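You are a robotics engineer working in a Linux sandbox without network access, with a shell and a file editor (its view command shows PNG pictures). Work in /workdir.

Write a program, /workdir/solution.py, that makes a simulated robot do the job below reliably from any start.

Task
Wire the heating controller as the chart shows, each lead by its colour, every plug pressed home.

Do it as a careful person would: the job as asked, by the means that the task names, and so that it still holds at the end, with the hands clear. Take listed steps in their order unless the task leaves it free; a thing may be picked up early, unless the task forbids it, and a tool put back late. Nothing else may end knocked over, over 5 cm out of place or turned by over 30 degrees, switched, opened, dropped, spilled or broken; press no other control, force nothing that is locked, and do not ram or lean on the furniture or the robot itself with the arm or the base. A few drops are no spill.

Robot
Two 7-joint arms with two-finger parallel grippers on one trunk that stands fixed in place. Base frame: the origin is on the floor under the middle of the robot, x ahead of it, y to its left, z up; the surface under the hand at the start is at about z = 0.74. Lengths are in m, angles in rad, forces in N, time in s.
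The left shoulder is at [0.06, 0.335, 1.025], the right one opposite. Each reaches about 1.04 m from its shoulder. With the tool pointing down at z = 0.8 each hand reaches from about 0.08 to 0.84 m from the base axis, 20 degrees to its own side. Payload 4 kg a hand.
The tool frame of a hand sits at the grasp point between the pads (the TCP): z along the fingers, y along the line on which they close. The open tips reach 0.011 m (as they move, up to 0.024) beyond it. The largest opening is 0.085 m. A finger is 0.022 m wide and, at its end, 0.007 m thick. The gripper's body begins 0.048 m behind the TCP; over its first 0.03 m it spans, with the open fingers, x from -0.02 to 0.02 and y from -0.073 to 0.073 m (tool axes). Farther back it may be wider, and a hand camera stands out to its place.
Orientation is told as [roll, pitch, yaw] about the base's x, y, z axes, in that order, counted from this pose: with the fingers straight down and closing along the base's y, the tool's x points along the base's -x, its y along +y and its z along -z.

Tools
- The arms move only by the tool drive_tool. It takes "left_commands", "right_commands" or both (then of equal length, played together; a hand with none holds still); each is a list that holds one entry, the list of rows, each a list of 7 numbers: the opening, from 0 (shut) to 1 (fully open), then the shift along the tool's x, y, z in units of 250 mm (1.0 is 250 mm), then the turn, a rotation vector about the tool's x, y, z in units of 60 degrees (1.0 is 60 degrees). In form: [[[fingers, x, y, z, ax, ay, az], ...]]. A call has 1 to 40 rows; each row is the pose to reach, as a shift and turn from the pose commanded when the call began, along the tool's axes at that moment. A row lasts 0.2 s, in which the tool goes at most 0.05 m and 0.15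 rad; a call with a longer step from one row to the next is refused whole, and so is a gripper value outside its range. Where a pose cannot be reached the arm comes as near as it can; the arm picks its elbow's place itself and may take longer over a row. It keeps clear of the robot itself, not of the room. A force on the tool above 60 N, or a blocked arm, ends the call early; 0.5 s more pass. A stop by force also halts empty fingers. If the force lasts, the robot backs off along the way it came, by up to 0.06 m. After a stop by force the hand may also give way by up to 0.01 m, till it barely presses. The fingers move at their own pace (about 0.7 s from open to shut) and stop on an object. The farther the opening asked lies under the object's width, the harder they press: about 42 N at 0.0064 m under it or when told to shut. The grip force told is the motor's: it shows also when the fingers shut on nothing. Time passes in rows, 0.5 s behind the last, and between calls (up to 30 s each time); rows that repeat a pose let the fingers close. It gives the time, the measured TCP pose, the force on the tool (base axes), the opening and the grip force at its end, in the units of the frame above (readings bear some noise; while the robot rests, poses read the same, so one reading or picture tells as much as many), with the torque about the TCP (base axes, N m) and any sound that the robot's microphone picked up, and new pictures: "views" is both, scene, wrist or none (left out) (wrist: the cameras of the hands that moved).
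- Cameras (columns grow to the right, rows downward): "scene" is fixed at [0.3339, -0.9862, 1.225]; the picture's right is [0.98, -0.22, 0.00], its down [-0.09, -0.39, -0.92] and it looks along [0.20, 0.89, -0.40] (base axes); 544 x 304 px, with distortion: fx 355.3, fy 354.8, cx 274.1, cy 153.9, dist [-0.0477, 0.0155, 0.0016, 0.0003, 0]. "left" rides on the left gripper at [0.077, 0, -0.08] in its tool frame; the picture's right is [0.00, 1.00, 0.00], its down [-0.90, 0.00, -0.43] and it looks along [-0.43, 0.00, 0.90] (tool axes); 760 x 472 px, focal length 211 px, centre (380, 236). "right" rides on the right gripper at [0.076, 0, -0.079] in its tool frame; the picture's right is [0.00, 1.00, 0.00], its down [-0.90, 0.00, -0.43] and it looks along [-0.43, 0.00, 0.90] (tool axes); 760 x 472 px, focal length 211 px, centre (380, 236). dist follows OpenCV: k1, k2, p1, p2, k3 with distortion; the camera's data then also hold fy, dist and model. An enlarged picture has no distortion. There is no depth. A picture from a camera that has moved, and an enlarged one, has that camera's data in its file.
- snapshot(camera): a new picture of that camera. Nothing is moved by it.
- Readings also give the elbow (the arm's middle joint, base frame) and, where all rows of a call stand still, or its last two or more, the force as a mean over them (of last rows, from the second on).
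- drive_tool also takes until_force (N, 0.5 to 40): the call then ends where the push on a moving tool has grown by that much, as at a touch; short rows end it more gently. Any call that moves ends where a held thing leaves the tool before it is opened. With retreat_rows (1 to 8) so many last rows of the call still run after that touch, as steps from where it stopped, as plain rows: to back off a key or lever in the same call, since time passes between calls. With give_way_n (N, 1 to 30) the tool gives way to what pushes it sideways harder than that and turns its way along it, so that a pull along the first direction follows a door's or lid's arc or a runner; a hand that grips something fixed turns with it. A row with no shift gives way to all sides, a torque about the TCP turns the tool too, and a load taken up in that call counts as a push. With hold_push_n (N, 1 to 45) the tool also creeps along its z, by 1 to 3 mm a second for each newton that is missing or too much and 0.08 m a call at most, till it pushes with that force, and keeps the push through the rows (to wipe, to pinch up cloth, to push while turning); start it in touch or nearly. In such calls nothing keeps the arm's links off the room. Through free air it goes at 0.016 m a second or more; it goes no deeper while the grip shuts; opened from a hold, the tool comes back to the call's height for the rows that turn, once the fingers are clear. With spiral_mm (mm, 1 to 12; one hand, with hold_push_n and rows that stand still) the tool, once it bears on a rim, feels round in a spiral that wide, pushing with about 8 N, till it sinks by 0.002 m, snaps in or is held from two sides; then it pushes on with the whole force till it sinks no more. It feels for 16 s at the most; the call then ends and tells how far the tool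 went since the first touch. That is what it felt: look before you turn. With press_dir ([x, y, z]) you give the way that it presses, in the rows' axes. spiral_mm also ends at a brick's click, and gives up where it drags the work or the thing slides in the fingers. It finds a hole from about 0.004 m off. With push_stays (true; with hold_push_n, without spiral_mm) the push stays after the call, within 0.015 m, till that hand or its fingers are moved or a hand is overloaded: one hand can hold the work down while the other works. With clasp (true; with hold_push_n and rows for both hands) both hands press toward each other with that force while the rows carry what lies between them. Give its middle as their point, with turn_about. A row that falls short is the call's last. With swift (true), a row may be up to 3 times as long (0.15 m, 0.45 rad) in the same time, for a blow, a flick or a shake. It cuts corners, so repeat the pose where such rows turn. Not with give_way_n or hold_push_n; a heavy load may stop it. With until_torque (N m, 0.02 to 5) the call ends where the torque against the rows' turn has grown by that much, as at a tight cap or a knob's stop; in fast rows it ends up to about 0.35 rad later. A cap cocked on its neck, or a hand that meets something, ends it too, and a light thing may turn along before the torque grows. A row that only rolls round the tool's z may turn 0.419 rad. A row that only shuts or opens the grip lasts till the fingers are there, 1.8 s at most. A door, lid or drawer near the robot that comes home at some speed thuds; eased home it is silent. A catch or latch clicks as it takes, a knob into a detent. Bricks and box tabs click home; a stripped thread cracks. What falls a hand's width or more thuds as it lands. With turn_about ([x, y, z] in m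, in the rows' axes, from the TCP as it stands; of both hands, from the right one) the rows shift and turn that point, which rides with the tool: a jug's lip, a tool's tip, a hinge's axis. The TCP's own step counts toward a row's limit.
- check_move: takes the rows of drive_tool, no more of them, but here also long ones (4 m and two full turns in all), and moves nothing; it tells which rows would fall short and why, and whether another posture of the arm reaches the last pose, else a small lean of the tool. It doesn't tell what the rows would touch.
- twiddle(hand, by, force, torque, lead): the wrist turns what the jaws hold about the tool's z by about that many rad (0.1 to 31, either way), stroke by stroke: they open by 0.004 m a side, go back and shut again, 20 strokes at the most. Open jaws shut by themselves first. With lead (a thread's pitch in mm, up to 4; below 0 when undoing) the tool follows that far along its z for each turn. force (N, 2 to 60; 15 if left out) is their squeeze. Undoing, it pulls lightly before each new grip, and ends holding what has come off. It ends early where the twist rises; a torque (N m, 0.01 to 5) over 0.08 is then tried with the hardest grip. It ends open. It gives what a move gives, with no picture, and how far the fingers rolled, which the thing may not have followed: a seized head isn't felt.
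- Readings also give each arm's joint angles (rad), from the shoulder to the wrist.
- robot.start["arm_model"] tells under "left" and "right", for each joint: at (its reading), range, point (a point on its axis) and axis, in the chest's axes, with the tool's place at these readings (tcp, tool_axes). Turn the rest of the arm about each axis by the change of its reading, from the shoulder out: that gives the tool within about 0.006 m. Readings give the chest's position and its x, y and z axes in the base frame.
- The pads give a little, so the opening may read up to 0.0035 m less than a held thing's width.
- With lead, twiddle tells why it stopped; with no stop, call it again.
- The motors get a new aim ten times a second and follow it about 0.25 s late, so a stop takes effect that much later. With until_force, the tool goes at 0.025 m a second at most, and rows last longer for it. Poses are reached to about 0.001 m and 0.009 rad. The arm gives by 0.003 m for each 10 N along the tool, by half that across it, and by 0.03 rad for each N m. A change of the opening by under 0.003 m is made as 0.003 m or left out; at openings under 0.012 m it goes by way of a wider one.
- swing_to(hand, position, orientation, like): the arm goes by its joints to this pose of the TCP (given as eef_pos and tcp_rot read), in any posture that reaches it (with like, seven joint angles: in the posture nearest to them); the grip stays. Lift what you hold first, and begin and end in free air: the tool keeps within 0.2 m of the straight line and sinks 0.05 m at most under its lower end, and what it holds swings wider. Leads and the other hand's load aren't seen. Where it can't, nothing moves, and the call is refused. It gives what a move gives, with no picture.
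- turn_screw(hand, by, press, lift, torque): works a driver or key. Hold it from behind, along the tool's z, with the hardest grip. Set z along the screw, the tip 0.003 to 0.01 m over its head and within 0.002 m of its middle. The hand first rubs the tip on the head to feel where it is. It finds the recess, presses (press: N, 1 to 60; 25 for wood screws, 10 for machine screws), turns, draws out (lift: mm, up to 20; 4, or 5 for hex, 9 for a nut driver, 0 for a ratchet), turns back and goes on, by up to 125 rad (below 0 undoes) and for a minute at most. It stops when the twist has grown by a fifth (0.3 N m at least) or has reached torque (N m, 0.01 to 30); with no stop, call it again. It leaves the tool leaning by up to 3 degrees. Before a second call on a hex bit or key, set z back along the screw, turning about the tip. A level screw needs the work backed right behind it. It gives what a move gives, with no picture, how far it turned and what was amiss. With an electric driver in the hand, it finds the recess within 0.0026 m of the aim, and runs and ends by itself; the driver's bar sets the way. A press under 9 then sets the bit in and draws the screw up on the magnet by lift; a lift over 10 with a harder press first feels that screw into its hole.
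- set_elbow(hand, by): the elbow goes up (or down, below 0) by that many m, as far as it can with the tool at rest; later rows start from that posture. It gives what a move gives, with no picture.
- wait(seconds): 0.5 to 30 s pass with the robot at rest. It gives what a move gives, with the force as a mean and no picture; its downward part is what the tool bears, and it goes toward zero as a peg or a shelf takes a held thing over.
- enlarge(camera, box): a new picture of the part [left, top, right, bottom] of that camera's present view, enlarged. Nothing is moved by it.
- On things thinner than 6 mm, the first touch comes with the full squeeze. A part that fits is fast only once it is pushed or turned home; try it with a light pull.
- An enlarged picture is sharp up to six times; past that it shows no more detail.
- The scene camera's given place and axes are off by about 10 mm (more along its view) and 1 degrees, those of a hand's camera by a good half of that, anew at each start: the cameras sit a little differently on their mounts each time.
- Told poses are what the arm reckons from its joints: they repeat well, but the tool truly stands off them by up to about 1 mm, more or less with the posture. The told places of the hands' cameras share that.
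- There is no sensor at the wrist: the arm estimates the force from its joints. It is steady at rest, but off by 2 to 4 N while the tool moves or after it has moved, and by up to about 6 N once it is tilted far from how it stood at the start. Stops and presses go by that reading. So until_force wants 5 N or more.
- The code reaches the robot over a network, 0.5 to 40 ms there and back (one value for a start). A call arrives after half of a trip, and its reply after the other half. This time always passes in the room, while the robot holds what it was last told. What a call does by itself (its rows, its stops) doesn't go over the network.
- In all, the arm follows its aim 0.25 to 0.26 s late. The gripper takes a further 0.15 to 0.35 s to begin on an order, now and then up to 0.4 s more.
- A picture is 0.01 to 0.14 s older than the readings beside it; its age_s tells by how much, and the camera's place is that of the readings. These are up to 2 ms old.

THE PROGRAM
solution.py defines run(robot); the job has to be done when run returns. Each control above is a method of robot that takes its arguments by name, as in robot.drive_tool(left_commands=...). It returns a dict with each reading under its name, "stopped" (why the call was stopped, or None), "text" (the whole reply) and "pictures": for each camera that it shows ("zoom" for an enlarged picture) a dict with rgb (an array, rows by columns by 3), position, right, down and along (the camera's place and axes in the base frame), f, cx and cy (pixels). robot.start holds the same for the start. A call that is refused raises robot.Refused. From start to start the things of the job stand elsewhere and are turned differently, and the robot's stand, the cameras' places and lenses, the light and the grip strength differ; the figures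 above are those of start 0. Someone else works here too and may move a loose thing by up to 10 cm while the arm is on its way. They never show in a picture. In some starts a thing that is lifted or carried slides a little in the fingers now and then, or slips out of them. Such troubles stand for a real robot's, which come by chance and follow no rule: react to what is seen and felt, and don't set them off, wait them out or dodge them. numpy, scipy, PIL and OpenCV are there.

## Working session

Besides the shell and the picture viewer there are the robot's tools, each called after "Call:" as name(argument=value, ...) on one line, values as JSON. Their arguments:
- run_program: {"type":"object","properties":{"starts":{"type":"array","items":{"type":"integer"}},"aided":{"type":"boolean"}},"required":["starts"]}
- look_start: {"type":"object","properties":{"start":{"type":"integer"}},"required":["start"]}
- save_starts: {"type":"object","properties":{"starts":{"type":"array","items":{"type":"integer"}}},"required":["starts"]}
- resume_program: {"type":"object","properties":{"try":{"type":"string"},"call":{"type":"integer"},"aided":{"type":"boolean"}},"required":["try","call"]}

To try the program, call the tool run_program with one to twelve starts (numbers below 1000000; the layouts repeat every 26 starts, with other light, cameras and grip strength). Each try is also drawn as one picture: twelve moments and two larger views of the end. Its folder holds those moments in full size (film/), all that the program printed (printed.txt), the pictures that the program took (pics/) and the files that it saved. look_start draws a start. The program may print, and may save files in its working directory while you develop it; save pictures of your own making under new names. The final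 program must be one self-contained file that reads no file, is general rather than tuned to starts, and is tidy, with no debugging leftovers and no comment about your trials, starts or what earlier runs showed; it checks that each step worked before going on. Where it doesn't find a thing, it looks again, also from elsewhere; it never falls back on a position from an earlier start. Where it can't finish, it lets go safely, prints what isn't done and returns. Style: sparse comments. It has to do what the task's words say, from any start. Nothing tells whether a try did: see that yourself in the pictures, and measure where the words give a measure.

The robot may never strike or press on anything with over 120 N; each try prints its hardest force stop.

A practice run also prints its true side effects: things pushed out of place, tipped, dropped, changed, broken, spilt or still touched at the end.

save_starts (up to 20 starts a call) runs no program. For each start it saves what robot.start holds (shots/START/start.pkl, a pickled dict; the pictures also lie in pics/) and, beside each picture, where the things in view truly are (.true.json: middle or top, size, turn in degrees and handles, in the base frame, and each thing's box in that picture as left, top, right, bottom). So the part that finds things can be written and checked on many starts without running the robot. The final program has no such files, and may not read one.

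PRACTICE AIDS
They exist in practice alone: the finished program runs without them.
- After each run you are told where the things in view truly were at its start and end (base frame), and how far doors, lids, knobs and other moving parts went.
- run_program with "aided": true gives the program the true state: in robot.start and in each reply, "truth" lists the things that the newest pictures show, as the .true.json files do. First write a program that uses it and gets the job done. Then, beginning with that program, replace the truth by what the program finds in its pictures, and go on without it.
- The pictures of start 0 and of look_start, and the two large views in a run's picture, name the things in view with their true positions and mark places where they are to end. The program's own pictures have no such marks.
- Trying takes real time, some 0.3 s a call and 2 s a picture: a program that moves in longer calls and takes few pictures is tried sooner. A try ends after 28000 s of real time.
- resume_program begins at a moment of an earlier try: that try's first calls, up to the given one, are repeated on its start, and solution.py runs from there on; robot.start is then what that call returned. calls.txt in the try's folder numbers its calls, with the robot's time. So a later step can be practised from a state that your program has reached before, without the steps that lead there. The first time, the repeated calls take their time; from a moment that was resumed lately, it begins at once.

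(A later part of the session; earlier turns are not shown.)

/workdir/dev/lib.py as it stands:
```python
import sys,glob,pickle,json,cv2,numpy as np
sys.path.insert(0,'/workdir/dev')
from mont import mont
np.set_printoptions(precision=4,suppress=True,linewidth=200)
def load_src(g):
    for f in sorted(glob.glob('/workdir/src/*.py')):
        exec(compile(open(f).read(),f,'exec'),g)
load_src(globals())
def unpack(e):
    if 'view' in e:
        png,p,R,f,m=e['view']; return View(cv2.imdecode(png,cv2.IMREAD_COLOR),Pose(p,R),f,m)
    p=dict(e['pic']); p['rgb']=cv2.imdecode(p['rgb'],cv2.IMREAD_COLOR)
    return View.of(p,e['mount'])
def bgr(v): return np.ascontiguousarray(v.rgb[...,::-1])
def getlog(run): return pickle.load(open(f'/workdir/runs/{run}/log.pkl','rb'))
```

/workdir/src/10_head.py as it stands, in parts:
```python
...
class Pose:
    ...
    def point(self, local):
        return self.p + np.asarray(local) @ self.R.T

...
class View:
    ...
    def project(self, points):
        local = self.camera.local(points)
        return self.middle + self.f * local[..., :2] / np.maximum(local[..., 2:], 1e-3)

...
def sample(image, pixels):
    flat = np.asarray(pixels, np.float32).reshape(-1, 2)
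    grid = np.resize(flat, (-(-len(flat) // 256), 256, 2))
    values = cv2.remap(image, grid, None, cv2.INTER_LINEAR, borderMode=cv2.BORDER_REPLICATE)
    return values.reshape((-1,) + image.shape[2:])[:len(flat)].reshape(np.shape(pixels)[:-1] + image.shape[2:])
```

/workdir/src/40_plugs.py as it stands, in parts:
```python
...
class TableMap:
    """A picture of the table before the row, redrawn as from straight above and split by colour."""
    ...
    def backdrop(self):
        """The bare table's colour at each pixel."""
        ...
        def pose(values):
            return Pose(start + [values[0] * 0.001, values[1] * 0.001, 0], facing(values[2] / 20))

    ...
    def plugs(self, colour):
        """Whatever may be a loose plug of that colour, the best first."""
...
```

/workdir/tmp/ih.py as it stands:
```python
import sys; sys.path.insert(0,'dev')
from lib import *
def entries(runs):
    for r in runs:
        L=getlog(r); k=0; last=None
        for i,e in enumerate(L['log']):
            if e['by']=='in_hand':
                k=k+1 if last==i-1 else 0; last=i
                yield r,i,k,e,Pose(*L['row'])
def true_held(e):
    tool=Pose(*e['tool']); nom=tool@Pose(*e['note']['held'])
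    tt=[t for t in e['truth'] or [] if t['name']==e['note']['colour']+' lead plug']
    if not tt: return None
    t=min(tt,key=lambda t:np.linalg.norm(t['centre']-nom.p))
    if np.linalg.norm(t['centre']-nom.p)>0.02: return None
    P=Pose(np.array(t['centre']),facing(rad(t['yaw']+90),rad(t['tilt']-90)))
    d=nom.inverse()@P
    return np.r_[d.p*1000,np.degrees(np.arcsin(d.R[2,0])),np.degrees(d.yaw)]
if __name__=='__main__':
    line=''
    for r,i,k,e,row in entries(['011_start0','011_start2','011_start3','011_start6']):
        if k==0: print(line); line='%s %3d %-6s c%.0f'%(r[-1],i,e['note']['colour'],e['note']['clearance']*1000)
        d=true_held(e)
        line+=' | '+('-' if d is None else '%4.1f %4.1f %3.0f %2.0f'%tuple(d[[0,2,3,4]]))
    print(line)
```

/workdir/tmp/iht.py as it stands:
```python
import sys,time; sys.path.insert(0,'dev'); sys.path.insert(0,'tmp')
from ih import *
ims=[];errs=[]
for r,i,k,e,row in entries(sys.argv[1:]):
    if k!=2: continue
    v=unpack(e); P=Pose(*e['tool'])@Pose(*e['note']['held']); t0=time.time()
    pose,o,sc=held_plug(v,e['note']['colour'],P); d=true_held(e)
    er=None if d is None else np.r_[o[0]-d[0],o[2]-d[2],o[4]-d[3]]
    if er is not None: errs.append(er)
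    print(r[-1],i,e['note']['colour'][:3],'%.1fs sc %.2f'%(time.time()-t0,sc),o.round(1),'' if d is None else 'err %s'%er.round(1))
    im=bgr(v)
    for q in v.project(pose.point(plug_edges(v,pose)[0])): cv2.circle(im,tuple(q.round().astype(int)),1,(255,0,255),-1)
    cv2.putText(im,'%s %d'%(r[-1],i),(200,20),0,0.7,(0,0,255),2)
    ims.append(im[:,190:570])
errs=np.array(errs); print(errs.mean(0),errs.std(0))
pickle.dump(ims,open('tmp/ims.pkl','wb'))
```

View /workdir/tmp/a.png

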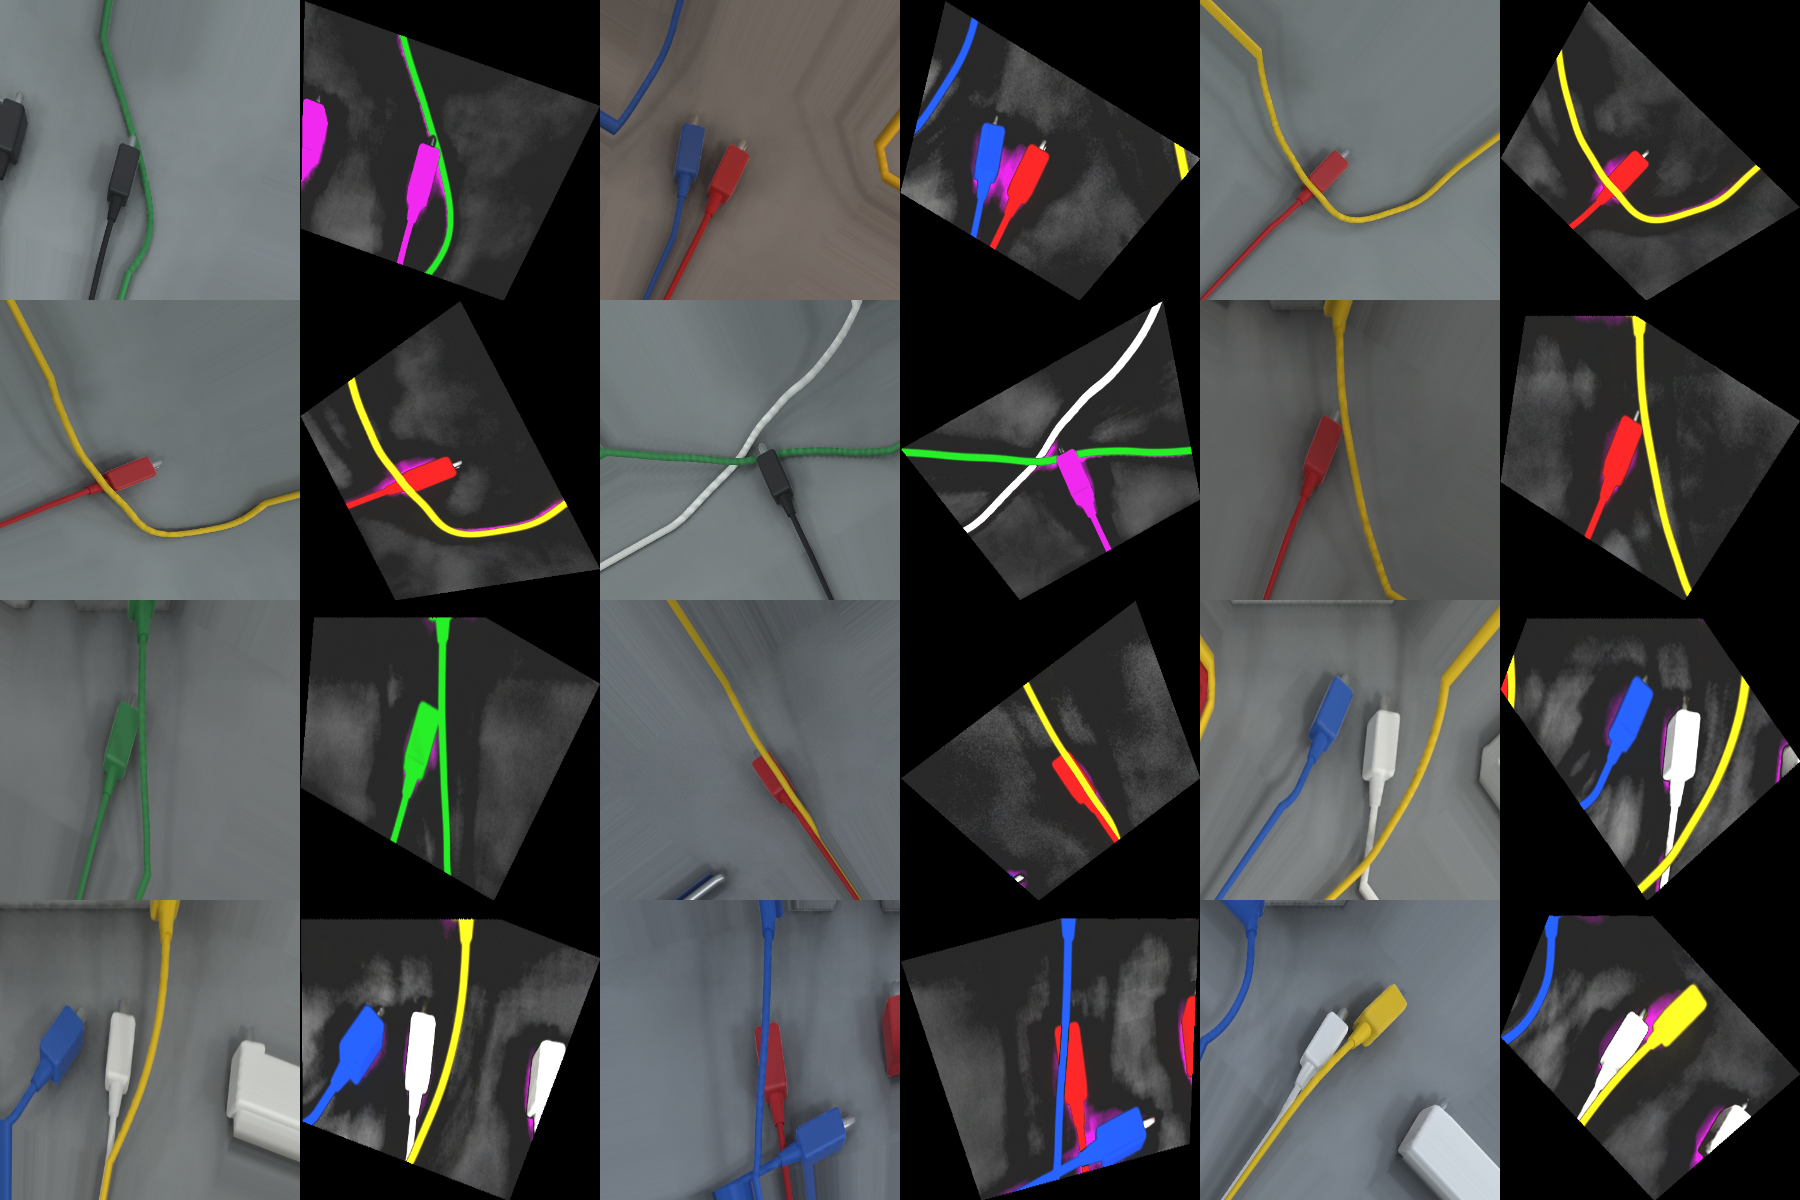

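```bash
cd /workdir && cat > tmp/bl.py <<'EOF'
import sys,time; sys.path.insert(0,'dev'); sys.path.insert(0,'tmp')
from det import *
for r in ('011_start0','011_start2','011_start3','011_start6'):
    L=getlog(r); row=Pose(*L['row']); sh=[];bl=[]
    for i,e in enumerate(L['log']):
        if e['by']!='wire': continue
        m=TableMap(unpack(e),row,0.0004); rgb=cv2.GaussianBlur(m.view.rgb,(0,0),1.5).astype(np.float32)
        li=(np.log(rgb+10)-np.log(m.backdrop()+10)).mean(2)
        col=cv2.dilate(np.max([m.shares[c] for c in HUES],0),np.ones((5,5)))
        k=(m.shares['black']>0.3)&(col<0.2)
        if e['note']['colour']=='black':
            p=m.plugs('black')[0]
            f=lambda x:sample(li,m.view.project(p.pose.point(x))).round(2)
            bl.append((f([[8,0,7.5],[0,0,7.5],[-8,0,7.5],[-20,0,3],[-32,0,2]]*np.array(0.001))))
        elif k.sum()>30: sh.append(np.sort(li[k])[15].round(2))
    print(r,np.array(sorted(sh)),bl)
for s in range(6):
    L=getlog(f'010_start{s}'); row=Pose(*L['row']); m=TableMap(unpack(L['log'][-1]),row,0.001)
    rgb=cv2.GaussianBlur(m.view.rgb,(0,0),0.7).astype(np.float32); li=(np.log(rgb+10)-np.log(m.backdrop()+10)).mean(2)
    print(s,[sample(li,m.view.project(p.pose.point([[0,0,0.0075],[-0.032,0,0]]))).round(2) for p in m.plugs('black')[:2]],np.median(m.backdrop()))
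EOF
python tmp/bl.py; python tmp/iht.py 011_start0 011_start2 011_start3 011_start6 | cut -c1-80 | sed 's/s sc//' | paste - - 
```

```text
011_start0 [-0.79 -0.76 -0.71 -0.68 -0.63 -0.62 -0.61 -0.6  -0.6  -0.59 -0.58 -0.49] [array([-0.75, -0.75, -0.78, -0.97, -0.95], dtype=float32), array([-0.75, -0.75, -0.75, -0.93, -0.97], dtype=float32)]
011_start2 [-1.2  -0.73 -0.57 -0.54 -0.53 -0.52 -0.51 -0.43] [array([-0.76, -0.73, -0.73, -0.93, -0.96], dtype=float32), array([-0.72, -0.73, -0.75, -0.93, -0.98], dtype=float32)]
011_start3 [-0.83 -0.77 -0.73 -0.62 -0.6  -0.59 -0.59 -0.57 -0.54 -0.49 -0.48] [array([-0.77, -0.77, -0.79, -0.98, -0.99], dtype=float32)]
011_start6 [-1.22 -0.83 -0.82 -0.81 -0.8  -0.67 -0.67 -0.65 -0.64 -0.57 -0.56 -0.55 -0.51] [array([-0.8 , -0.8 , -0.8 , -0.98, -1.03], dtype=float32), array([-0.73, -0.71, -0.72, -0.95, -0.97], dtype=float32)]
0 [array([-0.8 , -1.01], dtype=float32), array([-0.76, -0.97], dtype=float32)] 120.11103
1 [array([-0.74, -1.06], dtype=float32), array([-0.71, -0.97], dtype=float32)] 161.98102
2 [array([-0.74, -1.01], dtype=float32), array([-0.73, -0.87], dtype=float32)] 115.68257
3 [array([-0.79, -0.86], dtype=float32), array([-0.78, -0.81], dtype=float32)] 128.20221
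4 [array([-0.77, -1.14], dtype=float32), array([-0.75, -1.04], dtype=float32)] 134.56718
5 [array([-0.66, -1.06], dtype=float32), array([-0.79, -1.05], dtype=float32)] 152.74281
0 5 yel 1.0 0.52 [ 0.1  0.9  0.   0.2 -0.2] err [ 0.4  0.2 -0.1]	0 12 yel 0.9 0.52 [ 0.7  0.2  0.2  0.1 -0.6] err [ 0.1 -0.1 -0.6]
0 19 blu 0.9 0.56 [ 0.7  1.2  0.2 -0.1 -0.2] err [ 0.7  0.1 -0.2]	0 26 bla 0.9 0.71 [1.5 0.3 0.  0.1 0.2] 
0 33 red 1.0 0.54 [ 1.4  0.9  0.   0.  -0.3] err [ 0.9  0.5 -0.1]	0 40 red 0.9 0.55 [ 0.5  0.6  0.1  0.1 -0.1] err [ 1.1  0.2 -0.1]
0 50 red 0.9 0.56 [0.7 0.2 0.2 0.1 0.2] err [ 0.6  0.6 -1.9]	0 57 blu 0.9 0.53 [ 0.1  0.3 -0.4  0.1  0.6] err [-0.8  0.5 -2. ]
0 64 blu 0.8 0.55 [ 0.6  0.2 -0.1  0.  -0.7] err [ 0.9 -0.3 -0.7]	0 71 whi 0.9 0.54 [-0.8  0.   0.5 -0.4  0.7] err [-0.3  1.   0.7]
0 82 gre 0.9 0.55 [ 0.6  0.2 -0.1  0.1 -0.9] err [ 0.1  0.  -0.7]	0 89 whi 0.9 0.57 [-0.6  0.1  0.5 -0.   1.2] err [-0.1  0.7  0.2]
0 96 bla 0.9 0.71 [0.7 0.2 0.1 0.1 0.1] 	2 5 yel 0.8 0.50 [ 0.1  0.2  0.2  0.1 -0.1] err [ 0.2 -0.1  0.2]
2 12 yel 0.8 0.51 [ 0.1 -0.2  0.2 -0.   0. ] err [0.7 0.5 0. ]	2 19 blu 0.8 0.54 [-0.   0.3 -0.   0.  -0.1] err [ 0.  -0.2 -0.2]
2 26 bla 0.8 0.70 [ 1.1 -0.5  0.5 -0.   0.2] 	2 33 red 0.8 0.55 [0.8 0.5 0.4 0.  0.2] err [0.8 0.2 0.2]
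2 40 red 0.8 0.49 [-0.2  0.5 -0.2  0.3 -1.2] err [ 1.  -0.6  0.8]	2 51 whi 0.9 0.49 [-0.2 -0.3  0.4  0.5  2.1] err [0.5 0.5 2.3]
2 58 gre 0.8 0.56 [ 0.8 -0.2  0.5 -0.1  0.1] err [ 0.6 -0.2  0. ]	2 65 gre 0.9 0.20 [ 0.  -0.7  0.2 -0.   0.3] err [ 0.3  4.8 10.4]
2 72 gre 0.9 0.52 [ 1.1  0.3  0.3  0.2 -0.7] err [ 0.4 -0.2  1.1]	2 79 whi 0.9 0.55 [-0.6 -0.5  0.8 -0.   1.5] err [0.8 1.  0.4]
2 86 bla 0.9 0.69 [ 1.  -0.4  0.1  0.1 -0.2] 	3 5 yel 0.9 0.49 [ 0.3  0.4  0.8  0.3 -0.2] err [ 0.5  0.6 -0.1]
3 12 yel 0.8 0.50 [-0.   0.6  0.2  0.  -0. ] err [0.2 0.7 0.1]	3 19 blu 0.8 0.52 [ 0.7 -0.2  0.4  0.1 -0. ] err [ 0.9  0.2 -0.1]
3 30 red 0.8 0.55 [ 0.1 -0.3  0.1  0.2  0.1] err [0.9 0.1 0.2]	3 37 red 0.8 0.41 [ 1.  -0.   0.1 -0.2 -1.4] err [ 2.  -1.1  1.2]
3 44 blu 0.9 0.51 [ 0.5 -0.4  2.2 -0.   1.2] err [-0.2  1.6 -2.1]	3 51 blu 0.9 0.45 [ -0.3   0.4   2.4   0.  -10. ] err [ 1.7 -0.4  1.2]
3 58 whi 1.0 0.56 [-2.3  0.   3.7 -0.2  2.2] err [-1.9  2.9 -1.6]	3 65 gre 0.9 0.55 [ 0.3  0.4 -0.   0.2 -0.3] err [0.5 0.3 0.7]
3 72 gre 0.9 0.52 [ 1.   0.4  0.5  0.  -0. ] err [0.6 0.8 0.1]	3 79 whi 0.9 0.56 [-0.2  0.4  0.5  0.1  1.1] err [-0.4  1.   1.2]
3 86 bla 0.9 0.71 [1.3 0.4 0.1 0.  0.1] 	6 5 yel 0.8 0.52 [0.3 0.7 0.7 0.1 0.3] err [1.5 0.4 0.5]
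6 12 yel 0.8 0.50 [ 1.   0.7  0.9 -0.  -0. ] err [ 1.3  0.9 -0. ]	6 19 yel 0.8 0.46 [  0.1   0.2   2.7  -0.5 -10.7] err [ 1.9 -0.3  1.4]
6 26 blu 0.8 0.54 [ 0.6  0.7  0.6  0.1 -0.2] err [ 1.4  1.1 -0.1]	6 33 blu 0.9 0.54 [ 1.7  0.7  0.2 -0.   0.2] err [1.4 0.3 0.4]
6 40 bla 0.8 0.72 [ 0.9  0.8 -0.  -0.3  0. ] 	6 47 red 0.9 0.56 [0.2 0.6 0.8 0.3 0.8] err [ 1.1  1.  -0.2]
6 54 red 0.8 0.55 [ 0.6  0.7  0.4 -0.1 -0. ] err [1.1 0.6 0.1]	6 61 blu 0.8 0.52 [ 0.5  0.2  0.6  0.3 -0.1] err [2.1 0.8 0.9]
6 68 whi 0.9 0.59 [ 0.   0.4  1.6 -0.   0.7] err [0.8 1.8 0.9]	6 75 gre 0.9 0.55 [ 1.7  0.4  0.2 -0.2  0.1] err [1.4 0.3 0.2]
6 82 gre 0.9 0.48 [ -0.    0.4   3.4  -0.2 -13. ] err [ 1.5 -0.5  1.2]	6 89 gre 0.9 0.53 [ 0.3  0.4  0.2 -0.3  0.4] err [1.5 0.1 0.6]
6 96 whi 0.9 0.60 [-0.3  0.4  0.9 -0.1  1.2] err [1.  0.8 1.1]	6 103 bla 0.9 0.70 [ 1.6  0.6  0.  -0.1 -0.1] 
[0.7094 0.51   0.3796] [0.7458 0.9375 1.7458]	
```

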